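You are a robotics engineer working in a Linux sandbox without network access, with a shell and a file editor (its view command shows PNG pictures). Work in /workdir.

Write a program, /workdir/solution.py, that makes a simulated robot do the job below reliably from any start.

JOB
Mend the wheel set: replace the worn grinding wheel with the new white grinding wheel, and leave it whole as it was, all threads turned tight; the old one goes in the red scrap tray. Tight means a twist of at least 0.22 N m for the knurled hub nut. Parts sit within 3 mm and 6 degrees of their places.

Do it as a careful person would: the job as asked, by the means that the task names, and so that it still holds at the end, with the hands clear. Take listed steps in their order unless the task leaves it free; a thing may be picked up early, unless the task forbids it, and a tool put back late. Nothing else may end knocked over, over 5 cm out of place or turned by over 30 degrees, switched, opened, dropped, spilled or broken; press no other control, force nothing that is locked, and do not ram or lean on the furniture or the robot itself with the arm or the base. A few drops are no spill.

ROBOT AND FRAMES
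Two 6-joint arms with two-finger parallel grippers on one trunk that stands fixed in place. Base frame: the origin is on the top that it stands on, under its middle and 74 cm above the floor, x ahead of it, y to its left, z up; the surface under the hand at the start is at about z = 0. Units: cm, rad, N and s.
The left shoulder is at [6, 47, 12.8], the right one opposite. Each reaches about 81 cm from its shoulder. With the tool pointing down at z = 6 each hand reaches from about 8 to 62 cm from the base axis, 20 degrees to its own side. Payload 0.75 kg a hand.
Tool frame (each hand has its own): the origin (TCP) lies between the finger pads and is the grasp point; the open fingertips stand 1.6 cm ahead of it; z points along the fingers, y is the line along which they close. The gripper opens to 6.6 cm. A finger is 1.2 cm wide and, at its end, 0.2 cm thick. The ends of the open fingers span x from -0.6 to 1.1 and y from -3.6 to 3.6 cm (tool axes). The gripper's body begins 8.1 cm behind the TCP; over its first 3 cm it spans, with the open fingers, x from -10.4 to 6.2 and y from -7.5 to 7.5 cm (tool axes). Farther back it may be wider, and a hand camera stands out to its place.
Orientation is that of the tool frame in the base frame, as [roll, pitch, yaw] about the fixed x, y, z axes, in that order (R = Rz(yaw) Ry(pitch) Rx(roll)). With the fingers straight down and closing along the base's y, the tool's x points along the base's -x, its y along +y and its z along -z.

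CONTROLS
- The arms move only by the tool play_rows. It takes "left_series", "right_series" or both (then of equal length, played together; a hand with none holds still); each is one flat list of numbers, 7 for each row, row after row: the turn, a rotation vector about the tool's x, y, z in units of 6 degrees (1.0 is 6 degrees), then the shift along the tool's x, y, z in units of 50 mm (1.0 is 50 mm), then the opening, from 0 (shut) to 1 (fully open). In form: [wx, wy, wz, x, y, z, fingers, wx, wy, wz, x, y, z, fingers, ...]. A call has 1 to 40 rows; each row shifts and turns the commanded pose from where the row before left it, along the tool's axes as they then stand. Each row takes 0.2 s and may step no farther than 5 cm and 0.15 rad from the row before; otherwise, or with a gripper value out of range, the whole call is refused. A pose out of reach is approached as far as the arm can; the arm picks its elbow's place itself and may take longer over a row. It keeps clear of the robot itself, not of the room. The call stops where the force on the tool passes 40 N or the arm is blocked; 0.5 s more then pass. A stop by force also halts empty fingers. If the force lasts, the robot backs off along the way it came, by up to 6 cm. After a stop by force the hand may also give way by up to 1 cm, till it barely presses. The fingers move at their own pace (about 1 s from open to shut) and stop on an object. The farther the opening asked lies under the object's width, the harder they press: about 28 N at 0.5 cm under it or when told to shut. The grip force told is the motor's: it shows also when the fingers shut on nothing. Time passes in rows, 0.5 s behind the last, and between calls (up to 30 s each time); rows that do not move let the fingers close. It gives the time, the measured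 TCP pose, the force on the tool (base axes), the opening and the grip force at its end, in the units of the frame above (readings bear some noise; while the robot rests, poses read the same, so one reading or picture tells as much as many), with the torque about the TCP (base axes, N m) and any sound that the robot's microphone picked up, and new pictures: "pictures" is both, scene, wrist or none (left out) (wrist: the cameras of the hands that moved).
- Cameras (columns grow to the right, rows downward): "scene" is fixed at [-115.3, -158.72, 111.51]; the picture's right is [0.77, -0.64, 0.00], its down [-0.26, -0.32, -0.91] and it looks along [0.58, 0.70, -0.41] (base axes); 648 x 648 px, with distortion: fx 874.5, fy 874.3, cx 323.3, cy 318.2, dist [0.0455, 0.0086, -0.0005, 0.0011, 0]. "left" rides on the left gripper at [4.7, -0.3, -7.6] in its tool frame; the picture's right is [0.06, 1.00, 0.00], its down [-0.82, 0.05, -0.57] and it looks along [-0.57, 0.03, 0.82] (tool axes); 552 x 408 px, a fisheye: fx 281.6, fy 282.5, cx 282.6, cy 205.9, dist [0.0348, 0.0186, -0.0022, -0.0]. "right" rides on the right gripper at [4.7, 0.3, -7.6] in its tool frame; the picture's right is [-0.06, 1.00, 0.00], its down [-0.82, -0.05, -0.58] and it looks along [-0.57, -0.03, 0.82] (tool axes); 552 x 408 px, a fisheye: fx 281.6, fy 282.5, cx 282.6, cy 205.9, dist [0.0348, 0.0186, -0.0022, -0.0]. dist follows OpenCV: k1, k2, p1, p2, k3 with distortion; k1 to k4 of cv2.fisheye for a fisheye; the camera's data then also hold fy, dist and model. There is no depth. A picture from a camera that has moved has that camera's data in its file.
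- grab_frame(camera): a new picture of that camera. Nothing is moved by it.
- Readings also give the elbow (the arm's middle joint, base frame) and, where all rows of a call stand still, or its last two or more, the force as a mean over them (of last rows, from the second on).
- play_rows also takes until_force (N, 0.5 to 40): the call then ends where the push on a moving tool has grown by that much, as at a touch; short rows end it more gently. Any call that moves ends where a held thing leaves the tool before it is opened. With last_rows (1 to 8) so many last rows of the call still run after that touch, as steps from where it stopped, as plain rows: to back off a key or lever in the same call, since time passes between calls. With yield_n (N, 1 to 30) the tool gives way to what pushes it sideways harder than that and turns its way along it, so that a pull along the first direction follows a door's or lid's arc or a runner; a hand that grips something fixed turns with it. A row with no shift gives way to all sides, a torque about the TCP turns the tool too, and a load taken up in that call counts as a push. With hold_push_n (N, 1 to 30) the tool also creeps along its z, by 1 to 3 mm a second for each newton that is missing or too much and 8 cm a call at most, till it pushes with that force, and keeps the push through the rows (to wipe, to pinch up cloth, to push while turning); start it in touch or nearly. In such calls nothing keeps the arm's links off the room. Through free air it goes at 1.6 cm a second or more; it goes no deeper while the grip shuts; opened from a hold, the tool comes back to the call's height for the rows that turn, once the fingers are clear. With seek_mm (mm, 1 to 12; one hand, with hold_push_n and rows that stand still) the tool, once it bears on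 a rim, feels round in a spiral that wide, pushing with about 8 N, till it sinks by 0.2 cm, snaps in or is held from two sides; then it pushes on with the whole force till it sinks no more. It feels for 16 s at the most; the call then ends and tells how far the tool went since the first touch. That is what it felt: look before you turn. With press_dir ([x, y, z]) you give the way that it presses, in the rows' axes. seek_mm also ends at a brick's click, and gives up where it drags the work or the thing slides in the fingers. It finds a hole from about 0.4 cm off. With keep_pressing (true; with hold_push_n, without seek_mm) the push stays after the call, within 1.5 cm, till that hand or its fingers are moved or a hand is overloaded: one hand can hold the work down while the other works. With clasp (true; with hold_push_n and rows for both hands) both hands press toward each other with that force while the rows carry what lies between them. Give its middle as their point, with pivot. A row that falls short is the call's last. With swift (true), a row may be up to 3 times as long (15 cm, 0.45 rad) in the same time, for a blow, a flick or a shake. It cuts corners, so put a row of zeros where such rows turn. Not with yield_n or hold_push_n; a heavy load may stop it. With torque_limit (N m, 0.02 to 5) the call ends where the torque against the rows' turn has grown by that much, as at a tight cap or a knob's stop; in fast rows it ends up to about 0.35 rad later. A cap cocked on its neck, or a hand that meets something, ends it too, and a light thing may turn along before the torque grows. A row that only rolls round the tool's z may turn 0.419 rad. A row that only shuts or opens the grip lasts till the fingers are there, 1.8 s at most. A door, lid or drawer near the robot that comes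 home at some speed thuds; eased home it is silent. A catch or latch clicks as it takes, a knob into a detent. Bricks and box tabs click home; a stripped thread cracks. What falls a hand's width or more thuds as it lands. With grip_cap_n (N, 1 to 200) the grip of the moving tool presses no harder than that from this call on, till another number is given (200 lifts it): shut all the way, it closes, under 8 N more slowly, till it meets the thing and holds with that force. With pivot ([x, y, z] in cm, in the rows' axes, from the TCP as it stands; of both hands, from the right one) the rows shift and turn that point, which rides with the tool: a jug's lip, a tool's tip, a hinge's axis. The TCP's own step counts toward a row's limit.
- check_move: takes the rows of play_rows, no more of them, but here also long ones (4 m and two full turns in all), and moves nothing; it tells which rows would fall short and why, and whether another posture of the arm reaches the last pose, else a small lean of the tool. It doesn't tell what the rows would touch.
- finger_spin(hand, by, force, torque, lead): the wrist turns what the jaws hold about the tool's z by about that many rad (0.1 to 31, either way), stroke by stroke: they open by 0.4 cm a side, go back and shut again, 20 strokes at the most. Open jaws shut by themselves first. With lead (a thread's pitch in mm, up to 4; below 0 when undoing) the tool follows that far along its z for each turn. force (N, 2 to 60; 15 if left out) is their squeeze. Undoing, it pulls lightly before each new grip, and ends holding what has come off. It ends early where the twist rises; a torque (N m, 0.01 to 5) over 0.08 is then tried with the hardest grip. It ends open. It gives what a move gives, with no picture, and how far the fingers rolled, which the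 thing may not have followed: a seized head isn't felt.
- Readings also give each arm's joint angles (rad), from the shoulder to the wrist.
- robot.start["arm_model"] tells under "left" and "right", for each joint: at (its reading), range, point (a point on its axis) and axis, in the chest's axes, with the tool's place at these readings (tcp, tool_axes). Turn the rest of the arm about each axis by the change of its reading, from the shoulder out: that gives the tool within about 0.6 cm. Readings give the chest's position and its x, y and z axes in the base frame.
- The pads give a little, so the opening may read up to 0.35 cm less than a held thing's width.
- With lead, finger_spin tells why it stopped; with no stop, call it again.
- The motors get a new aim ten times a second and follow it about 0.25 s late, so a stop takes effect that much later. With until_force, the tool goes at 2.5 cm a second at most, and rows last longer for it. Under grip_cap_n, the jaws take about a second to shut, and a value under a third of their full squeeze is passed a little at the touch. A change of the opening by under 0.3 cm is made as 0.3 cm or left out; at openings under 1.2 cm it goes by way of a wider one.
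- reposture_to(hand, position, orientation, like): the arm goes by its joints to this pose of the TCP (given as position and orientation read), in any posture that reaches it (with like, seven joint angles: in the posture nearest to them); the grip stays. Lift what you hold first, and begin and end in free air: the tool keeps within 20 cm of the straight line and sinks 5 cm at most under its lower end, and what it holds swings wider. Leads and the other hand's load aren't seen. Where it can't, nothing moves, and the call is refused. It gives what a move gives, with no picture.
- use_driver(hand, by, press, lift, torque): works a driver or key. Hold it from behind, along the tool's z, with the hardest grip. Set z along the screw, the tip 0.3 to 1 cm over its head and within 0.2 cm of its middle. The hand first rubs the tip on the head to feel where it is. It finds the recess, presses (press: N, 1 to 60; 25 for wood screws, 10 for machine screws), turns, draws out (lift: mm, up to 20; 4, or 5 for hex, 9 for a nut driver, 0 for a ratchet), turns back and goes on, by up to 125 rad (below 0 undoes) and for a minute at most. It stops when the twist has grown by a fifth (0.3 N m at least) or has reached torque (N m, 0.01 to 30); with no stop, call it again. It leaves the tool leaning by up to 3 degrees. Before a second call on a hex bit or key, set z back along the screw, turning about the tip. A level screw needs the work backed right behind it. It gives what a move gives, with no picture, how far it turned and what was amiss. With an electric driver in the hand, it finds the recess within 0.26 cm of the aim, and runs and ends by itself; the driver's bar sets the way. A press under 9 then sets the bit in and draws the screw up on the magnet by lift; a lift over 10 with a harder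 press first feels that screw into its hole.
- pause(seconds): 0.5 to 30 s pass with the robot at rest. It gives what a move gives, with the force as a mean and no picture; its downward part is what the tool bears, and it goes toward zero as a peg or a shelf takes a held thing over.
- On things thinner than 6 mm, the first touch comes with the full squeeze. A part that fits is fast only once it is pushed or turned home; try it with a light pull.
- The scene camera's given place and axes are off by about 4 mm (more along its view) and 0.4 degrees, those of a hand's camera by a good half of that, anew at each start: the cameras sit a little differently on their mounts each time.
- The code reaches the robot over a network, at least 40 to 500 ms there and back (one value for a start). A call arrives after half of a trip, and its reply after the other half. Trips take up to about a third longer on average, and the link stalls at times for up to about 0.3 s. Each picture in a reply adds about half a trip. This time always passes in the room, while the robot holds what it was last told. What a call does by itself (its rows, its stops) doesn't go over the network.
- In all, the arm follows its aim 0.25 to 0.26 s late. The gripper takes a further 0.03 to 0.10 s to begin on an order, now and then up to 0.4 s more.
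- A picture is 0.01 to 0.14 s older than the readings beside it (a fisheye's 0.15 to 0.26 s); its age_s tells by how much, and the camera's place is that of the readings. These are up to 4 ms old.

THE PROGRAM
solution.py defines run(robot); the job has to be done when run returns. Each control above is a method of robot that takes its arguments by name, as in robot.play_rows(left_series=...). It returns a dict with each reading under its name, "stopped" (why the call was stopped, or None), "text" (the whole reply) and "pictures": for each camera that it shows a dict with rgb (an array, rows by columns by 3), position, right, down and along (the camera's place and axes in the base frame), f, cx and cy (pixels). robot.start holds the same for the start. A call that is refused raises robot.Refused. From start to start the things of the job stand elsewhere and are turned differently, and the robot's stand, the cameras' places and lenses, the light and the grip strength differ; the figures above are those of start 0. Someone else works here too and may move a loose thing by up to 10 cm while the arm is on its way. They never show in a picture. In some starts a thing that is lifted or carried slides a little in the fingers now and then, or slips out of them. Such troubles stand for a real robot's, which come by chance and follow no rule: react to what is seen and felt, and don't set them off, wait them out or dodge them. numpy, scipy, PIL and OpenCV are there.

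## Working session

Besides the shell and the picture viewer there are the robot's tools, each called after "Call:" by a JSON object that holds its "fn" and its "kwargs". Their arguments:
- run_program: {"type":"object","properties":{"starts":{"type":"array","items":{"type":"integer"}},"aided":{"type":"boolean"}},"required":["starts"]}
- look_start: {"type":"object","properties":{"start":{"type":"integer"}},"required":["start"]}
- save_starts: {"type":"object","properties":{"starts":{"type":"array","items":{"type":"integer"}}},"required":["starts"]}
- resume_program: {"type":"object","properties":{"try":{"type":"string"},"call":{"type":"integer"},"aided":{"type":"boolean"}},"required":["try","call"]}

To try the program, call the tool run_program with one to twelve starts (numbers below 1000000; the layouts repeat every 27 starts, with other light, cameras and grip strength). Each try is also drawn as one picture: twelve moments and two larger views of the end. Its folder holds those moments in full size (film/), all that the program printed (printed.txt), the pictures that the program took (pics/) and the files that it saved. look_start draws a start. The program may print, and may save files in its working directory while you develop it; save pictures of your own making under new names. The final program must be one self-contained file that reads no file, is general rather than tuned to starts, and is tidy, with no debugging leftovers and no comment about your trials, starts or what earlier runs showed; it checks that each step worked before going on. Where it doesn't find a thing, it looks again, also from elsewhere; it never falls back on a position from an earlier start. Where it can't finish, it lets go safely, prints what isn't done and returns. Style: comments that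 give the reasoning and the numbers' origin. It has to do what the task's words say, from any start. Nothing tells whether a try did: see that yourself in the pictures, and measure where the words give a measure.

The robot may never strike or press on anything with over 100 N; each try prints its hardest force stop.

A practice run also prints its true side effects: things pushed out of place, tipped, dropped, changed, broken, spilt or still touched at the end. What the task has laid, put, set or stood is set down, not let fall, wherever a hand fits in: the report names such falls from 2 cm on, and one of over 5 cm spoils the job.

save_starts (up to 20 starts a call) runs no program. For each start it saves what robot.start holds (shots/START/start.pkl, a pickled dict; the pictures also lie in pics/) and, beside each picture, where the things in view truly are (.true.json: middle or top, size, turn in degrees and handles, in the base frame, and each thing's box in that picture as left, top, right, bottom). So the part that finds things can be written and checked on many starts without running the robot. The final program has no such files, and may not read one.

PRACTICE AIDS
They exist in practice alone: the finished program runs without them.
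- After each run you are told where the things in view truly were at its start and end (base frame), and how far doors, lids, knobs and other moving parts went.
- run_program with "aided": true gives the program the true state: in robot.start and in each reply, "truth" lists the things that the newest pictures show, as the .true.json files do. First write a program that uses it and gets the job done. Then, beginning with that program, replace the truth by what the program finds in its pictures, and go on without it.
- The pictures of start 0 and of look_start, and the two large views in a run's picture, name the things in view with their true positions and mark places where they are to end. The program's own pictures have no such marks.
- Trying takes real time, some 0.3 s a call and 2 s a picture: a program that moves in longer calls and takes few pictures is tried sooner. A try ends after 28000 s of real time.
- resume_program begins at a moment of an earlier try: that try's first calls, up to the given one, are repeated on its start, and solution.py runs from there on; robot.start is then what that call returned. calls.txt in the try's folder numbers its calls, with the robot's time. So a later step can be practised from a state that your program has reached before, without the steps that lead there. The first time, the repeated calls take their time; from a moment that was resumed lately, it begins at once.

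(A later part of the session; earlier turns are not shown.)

```bash
cd /workdir; cat src/70_survey* src/80_handling*
```

```text
# ---------------------------------------------------------------- knowing the bench

# The least score of marks that counts as the thing: near where it is expected, and anywhere on the bench.
FOUND, SURE = 0.6, 0.68
FLAT = [1.0, 1.0, 0, 0, 0, 0]  # spreads of a thing that stands level at a known height


def grid(centre, reach, step, z, turns=(0.0,)):
    """Trials for a Search within `reach` of a place."""
    side = np.arange(-reach, reach + 0.01, step)
    trials = np.stack(np.meshgrid(centre[0] + side, centre[1] + side, z, turns), -1).reshape(-1, 4)
    return trials[np.hypot(*(trials[:, :2] - centre[:2]).T) <= reach]


def wheel_set(place):
    """The hub with all its parts as they are at the start."""
    hub = Thing("hub", place * [1, 1, 0])
    return [hub] + [Thing(name, hub.p + seat * UP, on=hub) for name, seat in SEATS.items() if name != "white wheel"]


class Bench:
    """Moves empty hands, takes pictures and keeps the room's things up to date with them."""

    def __init__(self, robot):
        self.robot = robot
        self.arms = [Arm(robot, side) for side in ("left", "right")]
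        self.room, self.hub = Room(self.arms), None

    def travel(self, arm, goal):
        """Swing an empty hand to a posture along a clear route."""
        for attempt in range(4):
            route = self.room.route(arm, goal, direct=attempt == 0)
            if route is None:
                continue
            try:
                for via in route:
                    arm.swing(via)
                return
            except self.robot.Refused:
                pass  # the robot's own check is stricter than this route's; try another one
        raise Mishap(f"no clear route for the {arm.side} arm")

    def go_home(self, arm):
        if np.abs(arm.goal - arm.home).max() > 0.2:
            self.travel(arm, arm.home)

    def look_at(self, arm, target, distances, looked_at=(), unlike=()):
        """A list of one view of a place, or of none if the arm has no posture for it.

        It is taken from the nearest posture, or from the one most unlike some earlier views."""
        q = self.room.viewpoints(arm, target, distances, looked_at)
        merit = -np.abs(q - arm.goal).max(1)
        earlier = [view.q for view in unlike if view.arm is arm]
        if earlier:
            # Turns of the wrist's roll and spin count less, since they have twice the others' range.
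            apart = np.linalg.norm((q[:, None] - earlier) * [2, 1.5, 1.5, 0.6, 1, 0.5], axis=2).min(1)
            merit = apart + 0.25 * merit
        for _ in range(min(len(q), 4)):
            try:
                self.travel(arm, q[merit.argmax()])
                return [arm.look()]
            except Mishap:
                merit -= 10 * (np.abs(q - q[merit.argmax()]).max(1) < 0.6)
        return []

    def search(self, views, thing, trials, step, turn=0.0):
        """The best place for a thing among trials, and its score. It can't stand in another thing."""
        others = [t for t in self.room.things if t is not thing and t is not thing.on and t.on is not thing]
        apart = np.min([t.distance(trials[:, :3] + UP * thing.height / 2)
                        for t in others if t.on is None or t.on is not thing.on], 0)
        trials = trials[apart > 0.75 * min(thing.radius, 4.0)]
        return Search(views, thing, others).best(trials, step, turn) if views and len(trials) else (None, 0.0)

    def discover(self, views, thing, trials, step, turn=0.0):
        """Add a thing to the room if the views show it."""
        found, score = self.search(views, thing, trials, step, turn)
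        if score >= SURE:
            thing.p, thing.R = found[:3], about(2, found[3]) @ thing.R
            self.room.things.append(thing)
        return score >= SURE

    def survey(self):
        """Find all things and calibrate both arms by them."""
        room, middle = self.room, self.room.middle + 8 * UP
        room.unknown_up_to = 27.0  # the tallest thing on the bench is the leaflet
        for arm in self.arms:
            self.go_home(arm)
        views = []
        for arm in self.arms * 3:
            views += self.look_at(arm, middle, (34, 40), unlike=views)
            pink = Thing("pink wheel", middle)
            found, score = self.search(views[-1:], pink, grid(middle, 30, 1.0, SEATS[pink.name]), 1.0)
            if score >= FOUND:
                break
            self.go_home(arm)
        else:
            raise Trouble("the wheel set was not found")
        room.things += wheel_set(found[:3])
        self.hub, room.middle = room.named("hub")[0], found[:3]
        room.unknown_up_to = 19.0  # the views of the wheel set are all near it, far from the leaflet
        for arm in (arm, room.other(arm)):
            for _ in range(12):
                if sum(view.arm is arm for view in views) < 6:
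                    views += self.look_at(arm, self.hub.p + 9 * UP, (24, 32), room.group(self.hub), views)
            self.go_home(arm)
        self.calibrate(views)
        for attempt in range(8):
            missing = self.find_the_rest(views)
            if not missing:
                break
            for arm in self.arms:  # look round the wheel set, a quarter at a time and then in between
                views += self.look_at(arm, self.hub.p + 25 * heading(attempt * np.pi * 0.625), (45, 55), unlike=views)
                self.go_home(arm)
        else:
            raise Trouble(f"the {missing} was not found")
        loose = [(room.group(thing), [1, 1, 0, 0, 0, 0.1 * (thing.name in ("hub", "tray"))])
                 for thing in room.things if thing.name in ("hub", "tray", "rest")]
        loose += [([thing], [0.2, 0.2, 0, 0, 0, 0]) for thing in room.things if thing.is_wheel]  # play in the bore
        adjust(views, room.things, loose, arms=self.arms)
        room.unknown_up_to = 0.0

    def calibrate(self, views):
        """Fit the arms' error figures so that all views agree on where the wheel set stands."""
        stack, used, edges = self.room.group(self.hub), [], []
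        for view in views:
            # The readings are too far off for edges to be matched at once: first find the set in
            # this view alone, then let the camera go to wherever fits the set's outline best.
            pink = Thing("pink wheel", self.hub.p)
            found, score = Search([view], pink, []).best(grid(self.hub.p, 12, 0.8, SEATS[pink.name]), 0.8)
            if score >= FOUND:
                edges += adjust([view], wheel_set(found[:3]), slack=(2.0, 0.06), reaches=(10, 7, 5, 3))
                used.append(view)
                view.slack[:] = 0
                view.place()
        if min(sum(view.arm is arm for view in used) for arm in self.arms) < 4:
            raise Trouble("too few views of the wheel set to calibrate the arms")
        loose = [(stack, [5, 5, 0, 0, 0, 0.1])]
        adjust(used, stack, loose, arms=self.arms, reaches=(100,), edges=edges)
        adjust(views, stack, loose, arms=self.arms, reaches=(6, 4, 3))

    def find_the_rest(self, views):
        """Search the views for the things round the wheel set. Returns the name of one still missing."""
        room, centre = self.room, self.hub.p
        if not room.named("leaflet"):
            # It leans back by 31 degrees and is set up to face the wheel set, more or less.
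            trials = np.array([np.r_[centre + away * heading(bearing), bearing + skew]
                               for away in np.arange(14, 40, 2.0) for bearing in np.arange(0, 6.28, 0.1)
                               for skew in np.arange(-0.5, 0.51, 0.1)])
            self.discover(views, Thing("leaflet", centre, about(1, 0.54)), trials, 2.0, 0.1)
        if not room.named("tray"):
            self.discover(views, Thing("tray", centre), grid(centre, 45, 2.0, 0, np.arange(0, 3.1, 0.2)), 2.0, 0.2)
        if not room.named("white wheel"):
            white = Thing("white wheel", centre)
            if self.discover(views, white, grid(centre, 45, 1.0, ON_REST), 1.0):
                white.on = Thing("rest", white.p * [1, 1, 0])
                room.things.append(white.on)
        for name in ("leaflet", "tray", "white wheel"):
            if not room.named(name):
                return name
        for _ in range(3):
            if not self.discover(views, Thing("rest", centre), grid(centre, 42, 0.8, 0), 0.8):
                break
        return "free rest" if len(room.named("rest")) < 2 else None


# ---------------------------------------------------------------- moving a part

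# The nut's twist in N m as read, which includes up to 0.1 of the wrist's friction: what is aimed at,
# and what is still enough for the 0.22 that is asked.
TIGHT, TIGHT_ENOUGH = 0.5, 0.35


class Handler(Bench):
    """Takes parts and sets them down. A step that fails brings the hand back into free air
    and raises a Mishap."""

    def __init__(self, robot):
        super().__init__(robot)
        self.planner = Planner(self.room)
        self.way = None  # the one that is being followed
        self.watched = []  # views of the present part in the fingers; a further one is taken from elsewhere

    def refind(self, thing, views, reach=13.0):
        """Follow a thing that may have been shifted. Returns whether the views show it."""
        turn = 0.2 if thing.name == "tray" else 0.0
        step = min(thing.radius / 5, 1.5)
        trials = grid(thing.p, reach, step, thing.p[2], np.unique(turn * np.arange(-4, 5)))
        found, score = self.search(views, thing, trials, step, turn)
        if score < FOUND:
            return False
        thing.p, thing.R = found[:3], about(2, found[3]) @ thing.R
        adjust(views, self.room.things, [([thing], FLAT[:5] + [turn / 2])], reaches=(12, 8, 5, 3, 2))
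        return True

    def holds(self, arm):
        """Whether the part is still between the fingers. Notes where that puts it."""
        part, (p, R) = arm.held, arm.pose
        part.p, part.R = p + R @ arm.in_hand[0], R @ arm.in_hand[1]
        if abs(arm.gap - grip_width(part)) > 0.45:
            arm.held, arm.weight = None, 0.0
        return arm.held is not None

    def check_grip(self, way, low=False):
        """Make sure of the part. If it is lost while the hand is `low` at its place, the hand rises."""
        if not self.holds(way.arm):
            if low:
                way.arm.fingers(way.arm.gap if way.part.is_wheel else FULL_GAP)
                way.arm.glide(way.laden[0], step=0.8)
            raise Mishap(f"the {way.part.name} is not in the fingers")

    def measure_grip(self, way, views):
        """See how the part sits in the fingers, since it shifts there as it is gripped and carried."""
        self.check_grip(way)
        arm, part, things = way.arm, way.part, self.room.things
        p, R = arm.pose
        if part.is_wheel:
            trials = grid(np.zeros(3), 3.0, 0.5, 0)
            trials[:, :3] = part.p + trials[:, :3] @ part.R.T
            found, score = Search(views, part, things).best(trials, 0.5) if views else (None, 0.0)
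            if score < FOUND:
                raise Mishap(f"the {part.name} does not show in the fingers")
            part.p = found[:3]
            adjust(views, things, [([part], [0.5, 0.5, 0.2, 0.05, 0.05, 0])], slack=(0.15, 0.004))
        else:
            # A ring may have slid toward the fingertips or turned about the line between the pads,
            # so the fit starts from several such poses.
            pads, fits = p + 0.8 * R[:, 2], []
            meant = p + R @ way.in_hand[0], R @ way.in_hand[1]
            for slide, tilt in itertools.product((0.0, 0.7, 1.4), (0.0, -0.25, 0.25)):
                turn = from_rotvec(tilt * R[:, 1])
                part.p, part.R = pads + turn @ (meant[0] + slide * R[:, 2] - pads), turn @ meant[1]
                edges, = adjust(views, [part], [([part], [0.4, 0.4, 0.4, 0.08, 0.08, 0])], reaches=(16, 10, 6, 3))
                tilt = np.linalg.norm(np.cross(part.R[:, 2], meant[1][:, 2]))
                fits.append((edges.weight.mean() * (1 - tilt / 1.5), tilt, part.p, part.R))
            _, tilt, part.p, part.R = max(fits, key=lambda fit: fit[0])
            # Shading on a ring's walls feigns a tilt of up to 0.1 rad, so only a larger one is believed.
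            if tilt < 0.11:
                part.R = meant[1]
                adjust(views, things, [([part], [0.4, 0.4, 0.3, 0, 0, 0])], reaches=(6, 4, 3))
        arm.in_hand = R.T @ (part.p - p), R.T @ part.R

    def pick_up(self, way):
        """Take a part and lift it clear. Returns False, with nothing touched, if it has been shifted."""
        self.way, arm, part = way, way.arm, way.part
        self.go_home(self.room.other(arm))
        self.travel(arm, way.q[-1])
        arm.fingers(FULL_GAP)
        if part.on is not self.hub:
            if not self.refind(part, [arm.look()]):
                raise Mishap(f"the {part.name} is not where it was")
            if np.linalg.norm(part.p - way.place) > 1.0:
                for thing in self.room.under(part):  # what bears it has been shifted along
                    thing.p = np.r_[part.p[:2], thing.p[2]]
                return False
        way.place = part.p
        way.lay_out()
        if not arm.allows(arm.line(way.empty[::-1] + way.laden[::-1]), way.gap):
            raise Mishap(f"the robot will not let its hand go to the {part.name} that way")
        self.reach_in(way)
        if threaded(part, part.on):
            self.unscrew(way)
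        self.lift(way)
        return True

    def reach_in(self, way):
        arm, (p, R) = way.arm, way.laden[-1]
        if way.gap < FULL_GAP:
            arm.fingers(way.gap)
        # Stop short first: beside a wheel's rim, or with the fingertips just over a ring. Then put
        # the tips in by only so much that a finger which lands on the part doesn't press hard.
        near = way.empty[-2::-1] if way.part.is_wheel else [(p + (way.part.height + 0.3) * UP, R)]
        poses = list(zip(*between(near + [(p, R)], 0.4, 0.025)))
        first = next(i for i, pose in enumerate(poses) if np.linalg.norm(pose[0] - poses[0][0]) > 1.3)
        arm.settle(poses[0])
        if not (arm.ease(*poses[1:first + 1]) and arm.ease(*poses[first:])):
            arm.glide(*near[::-1], way.empty[-1], step=0.8)
            raise Mishap(f"the fingers did not get round the {way.part.name}")
        arm.settle()

    def lift(self, way):
        arm, part = way.arm, way.part
        if part.is_wheel and part.on is not self.hub:
            arm.weight = 0.3 * WHEEL_WEIGHT  # the lower finger tips the wheel up as it closes
            arm.fingers(1.5, rows=5)
        arm.fingers(0.0)
        arm.held, arm.in_hand = part, way.in_hand
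        if self.holds(arm):
            arm.weight = WHEEL_WEIGHT if part.is_wheel else 0.0
            # On the spindle a short pull first, and then one of 4 cm at a time, shows a jam before it is forced.
            poses = list(zip(*between(way.laden[::-1], 0.4, 0.02)))[1:]
            stages = np.r_[0, 3, np.arange(9, len(poses) - 3, 10 if part.on is self.hub else 99), len(poses)]
            for first, last in zip(stages, stages[1:]):
                risen = arm.ease(*poses[first:last], give=0.8)
                self.check_grip(way, low=True)
                if not risen:
                    arm.ease(way.laden[-1])
                    break
            else:
                part.on = None
                return
        part.p, part.R = way.place, np.eye(3)
        self.let_go(way)
        raise Mishap(f"the {part.name} did not come up")

    def let_go(self, way):
        """Open the fingers, at a wheel so slowly that the lower one lets it down, and draw back."""
        arm = way.arm
        arm.held, arm.weight = None, 0.4 * arm.weight
        arm.fingers(way.gap, rows=int(1.5 * max(way.gap - arm.gap, 0)) + 1 if way.part.is_wheel else 1)
        arm.weight = 0.0
        if way.part.is_wheel:
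            arm.glide(*way.empty[:-1], step=0.45, turn=0.04)
        arm.glide(way.empty[-1])

    def watch(self, way):
        """Views of the part in the fingers and of its place. A hand sees a ring that it holds from
        above, but a wheel only edge on, so there the other hand has to look."""
        arm, part = way.arm, way.part
        if not part.is_wheel:
            return [arm.look()]
        arm.rest()
        arm.claim = way.q
        try:
            views = self.look_at(self.room.other(arm), part.p - 3 * UP, (26, 34, 42),
                                 [part] + self.room.group(way.on), self.watched)
        finally:
            arm.claim = None
        self.watched += views
        return views

    def carry(self, on, place):
        """Bring the held part over its place, following a rest or tray that has been shifted.

        Returns the way to set it down and the views taken there."""
        arm, part = self.way.arm, self.way.part
        for _ in range(4):
            self.go_home(self.room.other(arm))
            way = self.planner.onward(self.way, on, place)
            if way is None:
                raise Mishap(f"no way was found to carry the {part.name} to its place")
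            self.way, path = way, self.planner.carry(way, arm.goal)
            if not arm.allows(np.vstack([path[::3], way.q]), way.gap):
                raise Mishap(f"the robot will not let its hand carry the {part.name} that way")
            stopped = arm.play(path)
            self.check_grip(way)
            if stopped:
                raise Mishap(f"the {arm.side} arm was stopped: {stopped}")
            views = self.watch(way)
            self.measure_grip(way, views)
            if on is not None and on.name in ("rest", "tray"):
                if not self.refind(on, views):
                    raise Mishap(f"the {on.name} is not where it was")
                place = place_on(part, on)
            if np.linalg.norm(place - way.place) < 1.5:
                way.place = place
                return way, views
        raise Mishap(f"the {on.name} does not stay in its place")

    def lower(self, way, views):
        """Bring the held part down to its seat. Where it catches, lift it, look again and try anew."""
        for _ in range(3):
            way.lay_out(way.arm.in_hand)
            down = self.descend(way)
            self.check_grip(way, low=True)
            if down:
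                return
            way.arm.ease(way.laden[0])
            way.arm.rest()
            self.measure_grip(way, [views[0].arm.look()])
        raise Mishap(f"the {way.part.name} does not go down to its seat")

    def descend(self, way):
        arm, (top, _), (p, R) = way.arm, way.laden[0], way.laden[-1]
        # On the spindle a part can catch on the tip and on the step under the thread.
        levels = [top + (foot - OVER_SPINDLE) * UP for foot in (SPINDLE_TIP, SPINDLE_STEP)
                  if way.on is self.hub and foot > way.place[2]]
        if arm.glide(((levels + [p])[0] + 1.2 * UP, R)):
            return False
        self.check_grip(way, low=True)
        arm.settle(within=0.17 if levels else 0.3)
        for level in levels:
            for width in (0.3, 0.5):
                passed = arm.wriggle(level + 0.15 * UP, level - 0.7 * UP, R, width)
                self.check_grip(way, low=True)
                if passed:
                    break
            else:
                return False
        if not levels:
            arm.weight *= 0.6  # the wheel's far side is borne from here on
        return arm.ease((p, R), give=0.55)

    def set_down(self, on, place):
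        """Carry the held part to its place, set it down there and see that it stays."""
        way, views = self.carry(on, place)
        arm, part, place = way.arm, way.part, way.place
        self.lower(way, views)
        part.p, part.R, part.on = place, np.eye(3), on
        tight = True
        if threaded(part, on):
            arm.held = None
            tight = self.screw_on(arm)
            part.p = place = self.hub.p + SEATS["nut"] * UP
        self.let_go(way)
        if not tight:
            raise Mishap("the nut did not run down its thread and tighten")
        if not self.refind(part, [views[0].arm.look()], reach=4.0):
            raise Mishap(f"the {part.name} does not show at its place")
        if np.linalg.norm(part.p - place) > {"hub": 0.5, "rest": 1.0, "tray": 3.5}.get(on and on.name, 2.0):
            raise Mishap(f"the {part.name} is not on its seat")
        if on is self.hub:
            part.p = place

    def grip_nut(self, arm, spin):
        """Take a new grip on the nut with the wrist turned to an end of its range."""
        arm.fingers(6.2)
        arm.roll(spin)
        # At this height the fingers have the nut wherever it is on its 6 mm of thread.
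        p = self.hub.p + from_above(Thing("nut", UP), SEATS["nut"])[0]
        arm.settle((p, axes(-UP, arm.pose[1][:, 0])), within=0.2)
        arm.fingers(0.0)

    def unscrew(self, way):
        """The nut has 4 to 4.6 turns of thread; six strokes make 5.4 turns."""
        arm, spin = way.arm, way.arm.spin
        for _ in range(6):
            self.grip_nut(arm, STROKE)
            arm.roll(-STROKE)
        arm.fingers(FULL_GAP)
        arm.roll(spin)
        way.place = way.part.p = place_on(way.part, self.hub)
        way.lay_out()
        arm.settle(way.laden[-1])

    def screw_on(self, arm):
        """Run the nut down under a light push and tighten it in small steps.

        Returns whether it got tight, and no earlier than at the end of its thread."""
        spin, turns, twist = arm.spin, 0.0, 0.0
        for _ in range(9):
            self.grip_nut(arm, -STROKE)
            p, R = arm.chain.pose(arm.goal)
            arm.glide((p - 0.25 * UP, R))
            if arm.roll(STROKE, torque_limit=0.3):
                for _ in range(12):
                    if twist < TIGHT and arm.spin < STROKE:
                        arm.roll(arm.spin + 0.06)
                        twist = max(twist, arm.twist)
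            turns += (arm.spin + STROKE) / (2 * np.pi)
            if twist > TIGHT_ENOUGH:
                break
        arm.fingers(FULL_GAP)
        arm.roll(spin)
        return twist > TIGHT_ENOUGH and turns > 3.3
```

```bash
cd /workdir; cat src/90_job* src/40_arm*
```

```text
# ---------------------------------------------------------------- the job

class Job(Handler):
    """Takes the wheel set apart down to the worn wheel and builds it up again on the white one."""

    def __init__(self, robot):
        super().__init__(robot)
        self.to_do = [(name, "aside") for name in ("nut", "collar", "flange")]
        self.to_do += [("pink wheel", "rest"), ("spacer", "aside"), ("worn wheel", "tray")]
        self.to_do += [(name, "hub") for name in ("white wheel", "spacer", "pink wheel", "flange", "collar", "nut")]
        self.rest = self.rest_place = None  # what the pink wheel waits on, and where that is to stand
        self.swept = None  # the room that the wheels' moves need
        self.origin = None  # where the part in the fingers came from

    def prepare(self):
        """Find everything, and make sure that the wheels can be moved before anything is undone."""
        self.survey()
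        most, planner = 0.0, self.planner
        for rest in self.room.named("rest"):
            stands, place = rest.p, planner.elbow_room(rest)
            if self.room.group(rest) == [rest] and place is not None:
                rest.p = place
                least, swept = planner.rehearse(rest)
                rest.p, merit = stands, least / (1 + np.linalg.norm(place - stands))
                if merit > most:
                    most, self.rest, self.rest_place, self.swept = merit, rest, place, swept
        if not most:
            raise Trouble("the wheels cannot be moved without touching something")
        if np.linalg.norm(self.rest_place - self.rest.p) > 0.6:
            self.bring(self.rest, "apart")

    def destination(self, part, where):
        """What a part is to lie on, and the place of its foot."""
        if where == "apart":
            return None, self.rest_place
        if where == "aside":
            waiting = [np.r_[self.rest.p + 2 * UP, 7.8]] * (self.room.group(self.rest) == [self.rest])
            return self.planner.parking(part, np.vstack([self.swept] + waiting))
        on = self.rest if where == "rest" else self.room.named(where)[0]
        return on, place_on(part, on)

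    def lying_places(self, part, step):
        """Where a part may have come to lie: what it would be on, and trials for a Search there."""
        yield None, grid(self.hub.p, 45, step, 0)
        if part.name not in SEATS:
            return
        yield self.hub, grid(self.hub.p, 0, 1, [SEATS[part.name], SPINDLE_STEP, SPINDLE_TIP])
        for thing in self.room.things:
            if thing is not part and thing.name in ("tray", "rest", *SEATS):
                reach = thing.radius if thing.is_wheel or thing.name == "tray" else 1.5
                yield thing, grid(thing.p, reach, step, place_on(part, thing)[2])

    def locate(self, part):
        """Search for a part that has slipped or been shifted: first where it was, then all round."""
        room, last, views = self.room, part.p * [1, 1, 0], []
        step = min(part.radius / 5, 1.0)
        arms = sorted(self.arms, key=lambda arm: np.linalg.norm(arm.pose[0] - last))
        for attempt in range(10):
            target = last if attempt < 4 else self.hub.p + 20 * heading(2.4 * attempt)
            arm = arms[attempt % 2]
            self.go_home(room.other(arm))
            views += self.look_at(arm, target + 4 * UP, (30, 40), room.group(self.hub), views)
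            if len(views) < 2:  # it takes two views to tell a height
                continue
            finds, part.R = [], np.eye(3)
            for part.on, trials in self.lying_places(part, step):
                near = np.linalg.norm((trials[:, :3] - last)[:, :2], axis=1) < (14 if attempt < 4 else 60)
                found, score = self.search(views, part, trials[near], step)
                # Steel has look-alikes on the wheels, so of two finds the nearer one is favoured.
                merit = score and score - 0.01 * np.linalg.norm((found[:3] - last)[:2])
                finds.append((merit, found, score, part.on))
            _, found, score, part.on = max(finds, key=lambda find: find[0])
            if score >= FOUND:
                part.p = found[:3]
                self.refind(part, views, reach=1.0)
                return
        raise Trouble(f"the {part.name} is lost")

    def bring(self, part, where):
        """Move a part to its destination, trying again by other ways after each mishap."""
        self.planner.failed, self.watched, goal = [], [], None
        for _ in range(12):
            self.way = self.way if any(arm.held for arm in self.arms) else None
            try:
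                if self.way is None:
                    goal = self.destination(part, where)
                    ways = self.planner.plan(part, *goal)
                    if ways is None:
                        raise Mishap(f"no way was found to move the {part.name}")
                    self.origin = part.on, part.p
                    if not self.pick_up(ways[0]):
                        continue
                return self.set_down(*goal)
            except Mishap as mishap:
                print(f"Trying again, since {mishap}.")
                self.planner.failed += [self.way] * (self.way is not None)
            if not any(arm.held for arm in self.arms):
                self.locate(part)
                if self.has_arrived(part, where):
                    return
        raise Trouble(f"the {part.name} could not be brought to its place")

    def has_arrived(self, part, where):
        """Whether a part lies where it is wanted; the nut also has to be tightened there."""
        if part.on is None or part.on.name != where or part.name == "nut":
            return False
        miss = part.p - place_on(part, part.on)
        return abs(miss[2]) < 0.3 and np.linalg.norm(miss) < (4.0 if where == "tray" else 1.0)

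    def work(self):
        self.prepare()
        while self.to_do:
            name, where = self.to_do[0]
            self.bring(self.room.named(name)[0], where)
            self.to_do.pop(0)

    def withdraw(self):
        """Put down whatever is still held, and take the hands away."""
        for arm in self.arms:
            if arm.held:
                try:
                    self.set_down(*self.origin)
                except (Trouble, self.robot.Refused):
                    self.put_down_here(arm)
        for arm in self.arms:
            self.go_home(arm)

    def put_down_here(self, arm):
        """The last resort: lower the hand till the part rests on something, let go and draw back."""
        p, R = arm.chain.pose(arm.goal)
        for z in np.arange(p[2], 1.5, -0.8):
            if arm.held and not arm.ease((np.r_[p[:2], z], R)):
                break
        arm.held, arm.weight = None, 0.0
        arm.fingers(FULL_GAP, rows=8)
        back = arm.pose[0] - 5 * R[:, 2]
        arm.glide((back, R), (np.r_[back[:2], p[2]], R), step=0.8)


def run(robot):
    job = Job(robot)
    for stage in (job.work, job.withdraw):
        try:
            stage()
        except (Trouble, robot.Refused) as trouble:
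            print(f"Stopped, since {trouble}.")
    for name, where in job.to_do:
        print(f"Not done: the {name} has still to be put {'aside' if where == 'aside' else 'on the ' + where}.")
    if not job.to_do:
        print("The white wheel is on, the nut is tight and the worn wheel lies in the scrap tray.")


# ---------------------------------------------------------------- one arm

# The joints as their readings show them in free moves: how far (rad) a command has to lead before
# the joint overcomes its friction, how that grows with the joint's load (rad per N m), and how far
# the joint gives under the arm's own weight (rad per N m).
FRICTION = np.array([3.2, 8.6, 4.9, 4.3, 4.5, 3.7]) / 1000
FRICTION_BY_LOAD = np.array([0, 1.25, 0.85, 0, 0, 0]) / 1000
SOFTNESS = np.array([0, 2.7, 1.6, 9.4, 4.4, 0]) / 1000
SOFTNESS_TO_LOAD = np.array([0, 4.6, 4.3, 22, 8, 87]) / 1000  # the motors make up for part of the own weight only
FULL_GAP = 6.6


def row(pose, to, opening):
    """The row of play_rows that leads from one pose to another."""
    return np.r_[to_rotvec(pose[1].T @ to[1]) / np.radians(6), (to[0] - pose[0]) @ pose[1] / 5,
                 np.clip(opening / FULL_GAP, 0, 1)]


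class Arm:
    """Moves one arm in true coordinates.

    Rows are steps of the commanded pose, so that pose is tracked in `aim`. The commands lead the
    wanted joint angles (`goal`) by the friction (`rubbing`, -1 to 1 for each joint), by the sag
    under the arm's own weight and a `weight` between the fingers, and by a `trim` for the rest."""

    def __init__(self, robot, side):
        self.robot, self.side = robot, side
        self.as_read, self.chain = Chain(side, robot.start), Chain(side, robot.start)
        self.read(robot.start)
        p, R = self.aim = self.as_read.pose(self.q)
        picture = robot.start["pictures"][side]
        self.camera_p, self.camera_R = R.T @ (picture["position"] - p), R.T @ camera_axes(picture)
        self.opening, self.goal = self.gap, self.q.copy()
        self.rubbing, self.trim = np.zeros(6), np.zeros(6)
        self.weight = 0.0
        self.held = self.in_hand = None  # the part in the fingers, and its pose in the tool frame
        # Up in front of its own shoulder an arm is out of the other one's way.
        self.home = self.chain.solve(self.chain.shoulder + [22, 0, 19], axes(-UP, heading(np.pi)), 1)
        self.claim = None  # postures that the other arm has to leave room for
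        self.gain = np.ones(3, np.float32)

    def read(self, reply):
        """Take over a reply's readings; the pose has finer digits than the joint angles."""
        self.reply, side = reply, self.side
        q = np.delete(reply[side + "_joint angles"], 2)
        p, R = self.as_read.pose(q)
        shift, turn = self.as_read.jacobian(q)
        seen = Rotation.from_euler("xyz", reply[side + "_orientation"]).as_matrix()
        A = np.vstack([shift.T / 0.01, turn.T / 0.0005, np.eye(6) / 0.001])
        b = np.r_[(reply[side + "_position"] - p) / 0.01, to_rotvec(seen @ R.T) / 0.0005, np.zeros(6)]
        self.q = q + np.linalg.lstsq(A, b, rcond=None)[0]
        self.gap = reply[side + "_grip_width"]
        self.twist = abs(reply[side + "_moment"][2])

    @property
    def pose(self):
        return self.chain.pose(self.q)

    @property
    def bend(self):
        return 1 if self.goal[4] > 0 else -1

    @property
    def spin(self):
        """The tool's angle about its own z."""
        return self.chain.sign * self.goal[5]

    @property
    def lag(self):
        """How far the hand is from its goal."""
        return self.pose[0] - self.chain.pose(self.goal)[0]

    def spheres(self):
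        """Where the arm is, or is going to be."""
        P, radii = arm_spheres(self.chain, self.q if self.claim is None else self.claim, hand_spheres(self.gap))
        return P.reshape(1, -1, 3), np.tile(radii, len(P))

    def lost_aim(self):
        """After a stop the robot sets the commanded pose to the measured one."""
        self.aim, self.goal = self.as_read.pose(self.q), self.q.copy()
        self.rubbing, self.trim = np.zeros(6), np.zeros(6)

    def command(self, q):
        """The joint angles to ask for so that the arm, coming from its last goal, stops at q."""
        self.rubbing = np.clip(self.rubbing + (q - self.goal) / 0.003, -1, 1)
        self.goal = np.array(q)
        own, load = self.chain.torques(q, self.weight)
        friction = FRICTION + FRICTION_BY_LOAD * np.abs(own + load)
        return q + friction * self.rubbing - SOFTNESS * own - SOFTNESS_TO_LOAD * load + self.trim

    def play(self, path, openings=None):
        """Run through joint angles, a row for each. Returns why the robot stopped, or None."""
        rows = []
        for i, q in enumerate(path):
            if openings is not None:
                self.opening = openings[i]
            ps, Rs = between([self.aim, self.as_read.pose(self.command(q))], 4.5, 0.14)
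            for pose in zip(ps[1:], Rs[1:]):
                rows.append(row(self.aim, pose, self.opening))
                self.aim = pose
        for first in range(0, len(rows), 40):
            stopped = self.send(rows[first:first + 40])
            if stopped:
                return stopped
        return None

    def allows(self, path, opening):
        """Whether the robot's own guard would let the hand through these joint angles."""
        path = path[np.linspace(0, len(path) - 1, min(len(path), 40)).round().astype(int)]
        poses = [self.aim, *zip(*self.as_read.pose(path - SOFTNESS * self.chain.torques(path, 0.0)[0]))]
        rows = [row(pose, to, opening) for pose, to in zip(poses, poses[1:])]
        return "fall short" not in self.robot.check_move(**{self.side + "_series": np.ravel(rows).tolist()})["text"]

    def send(self, rows, **options):
        self.read(self.robot.play_rows(**{self.side + "_series": np.ravel(rows).tolist()}, **options))
        stopped = self.reply["stopped"] or ("out of reach" if "out of reach" in self.reply["text"] else None)
        if stopped:
            self.lost_aim()
        return stopped

    def roll(self, to, **options):
        """Turn the last joint alone, to a given spin."""
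        turn = to - self.spin
        count = int(abs(turn) / 0.4) + 1
        self.aim = self.aim[0], self.aim[1] @ about(2, turn)
        self.goal = np.r_[self.goal[:5], self.chain.sign * to]
        return self.send([[0, 0, turn / count / np.radians(6), 0, 0, 0, self.opening / FULL_GAP]] * count, **options)

    def line(self, poses, step=1.5, turn=0.08):
        """Joint angles along straight lines from the present goal through true poses."""
        ps, Rs = between([self.chain.pose(self.goal)] + list(poses), step, turn)
        path = self.chain.solve(ps[1:], Rs[1:], self.bend)
        if (self.chain.margin(path) < 0).any():
            raise Mishap(f"the {self.side} arm cannot reach a pose")
        return path

    def glide(self, *poses, step=1.5, turn=0.08):
        return self.play(self.line(poses, step, turn))

    def gets_there(self, back, give):
        """Whether the hand is at its goal, with less than `give` cm of lag in the direction `back`.

        The force reading is mostly friction, so a block is told by the lag. Friction too can hold
        the hand back by 5 mm, but unlike an obstacle it gives way when that much more is asked."""
        if self.lag @ back > give and np.linalg.norm(self.lag) < 1.0:
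            trim, self.trim = self.trim, self.trim + 0.8 * (self.goal - self.q)
            if self.play([self.goal] * 2):
                return False
            self.trim = trim
        return self.lag @ back < give and np.linalg.norm(self.lag) < 1.0

    def ease(self, *poses, step=0.4, give=0.45):
        """Move slowly where something may be in the way. Returns whether the hand got there."""
        back = unit(self.chain.pose(self.goal)[0] - poses[-1][0])
        return not self.glide(*poses, step=step, turn=0.025) and self.gets_there(back, give)

    def settle(self, *poses, within=0.17):
        """In free air: go through some poses, if any, and correct what is then still lacking."""
        stopped = poses and self.glide(*poses)
        goal = self.goal.copy()
        for _ in range(3):
            miss = goal - self.q
            if stopped or np.linalg.norm(self.lag) > 2.0:
                raise Mishap(f"the {self.side} hand met something")
            if np.linalg.norm(self.lag) < within and np.abs(miss).max() < 0.1 * within:
                break
            # A joint that stopped short is asked for more. One that overshot only has its lead for
            # the friction turned round, since more than that would make it overshoot again.
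            self.trim += np.where(miss * self.rubbing < 0, 0.0, 0.8 * miss)
            self.goal = self.q.copy()
            stopped = self.play([goal, goal])

    def wriggle(self, high, low, R, width):
        """Go down in a star of strokes across the way, so that a bore which rests on a step of
        the spindle passes the very middle and drops. Returns whether the hand got down."""
        stopped = self.glide((high, R), step=0.4)
        star = [(high + (low - high) * k / 10 + width * heading(2.8 * k), R) for k in range(10)]
        return not (stopped or self.glide(*star, (low, R), step=1.2 * width)) and self.gets_there(UP, 0.42)

    def swing(self, goal):
        """Go to joint angles by the joints, which also passes through a straight wrist.

        A long swing is made in pieces, so that the robot has no cause to choose a way of its own."""
        for count in range(1, 6):
            tcp = self.chain.pose(np.linspace(self.goal, goal, 8 * count + 1))[0]
            pieces = [tcp[8 * i:8 * i + 9] for i in range(count)]
            if all(rod_distance(P, P[0], P[-1] + 1e-6, 0).max() < 14 and P[:, 2].min() > P[[0, -1], 2].min() - 3.5
                   for P in pieces):
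                break
        self.trim = np.zeros(6)
        for q in np.linspace(self.goal, goal, count + 1)[1:]:
            before = self.goal, self.rubbing
            command = self.command(q)
            p, R = self.as_read.pose(command)
            try:
                self.read(self.robot.reposture_to(
                    hand=self.side, position=p.tolist(), like=np.insert(command, 2, 0).tolist(),
                    orientation=Rotation.from_matrix(R).as_euler("xyz").tolist()))
            except self.robot.Refused:
                self.goal, self.rubbing = before
                raise
            self.aim = p, R
            if self.reply["stopped"]:
                self.lost_aim()
                raise Mishap(f"the {self.side} arm was stopped: {self.reply['stopped']}")

    def fingers(self, opening, rows=1):
        self.rubbing = np.zeros(6)
        return self.play([self.goal] * rows, np.linspace(self.gap, opening, rows + 1)[1:])

    def rest(self):
        """Take the lead for the friction off: a joint that stands with it creeps on by that much."""
        self.rubbing = np.zeros(6)
        return self.play([self.goal] * 2)

    def look(self):
        """A picture from this hand, taken when the arm has rested for longer than the picture's age."""
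        self.rest()
        return View(self.robot.grab_frame(camera=self.side)["pictures"][self.side], self)
```

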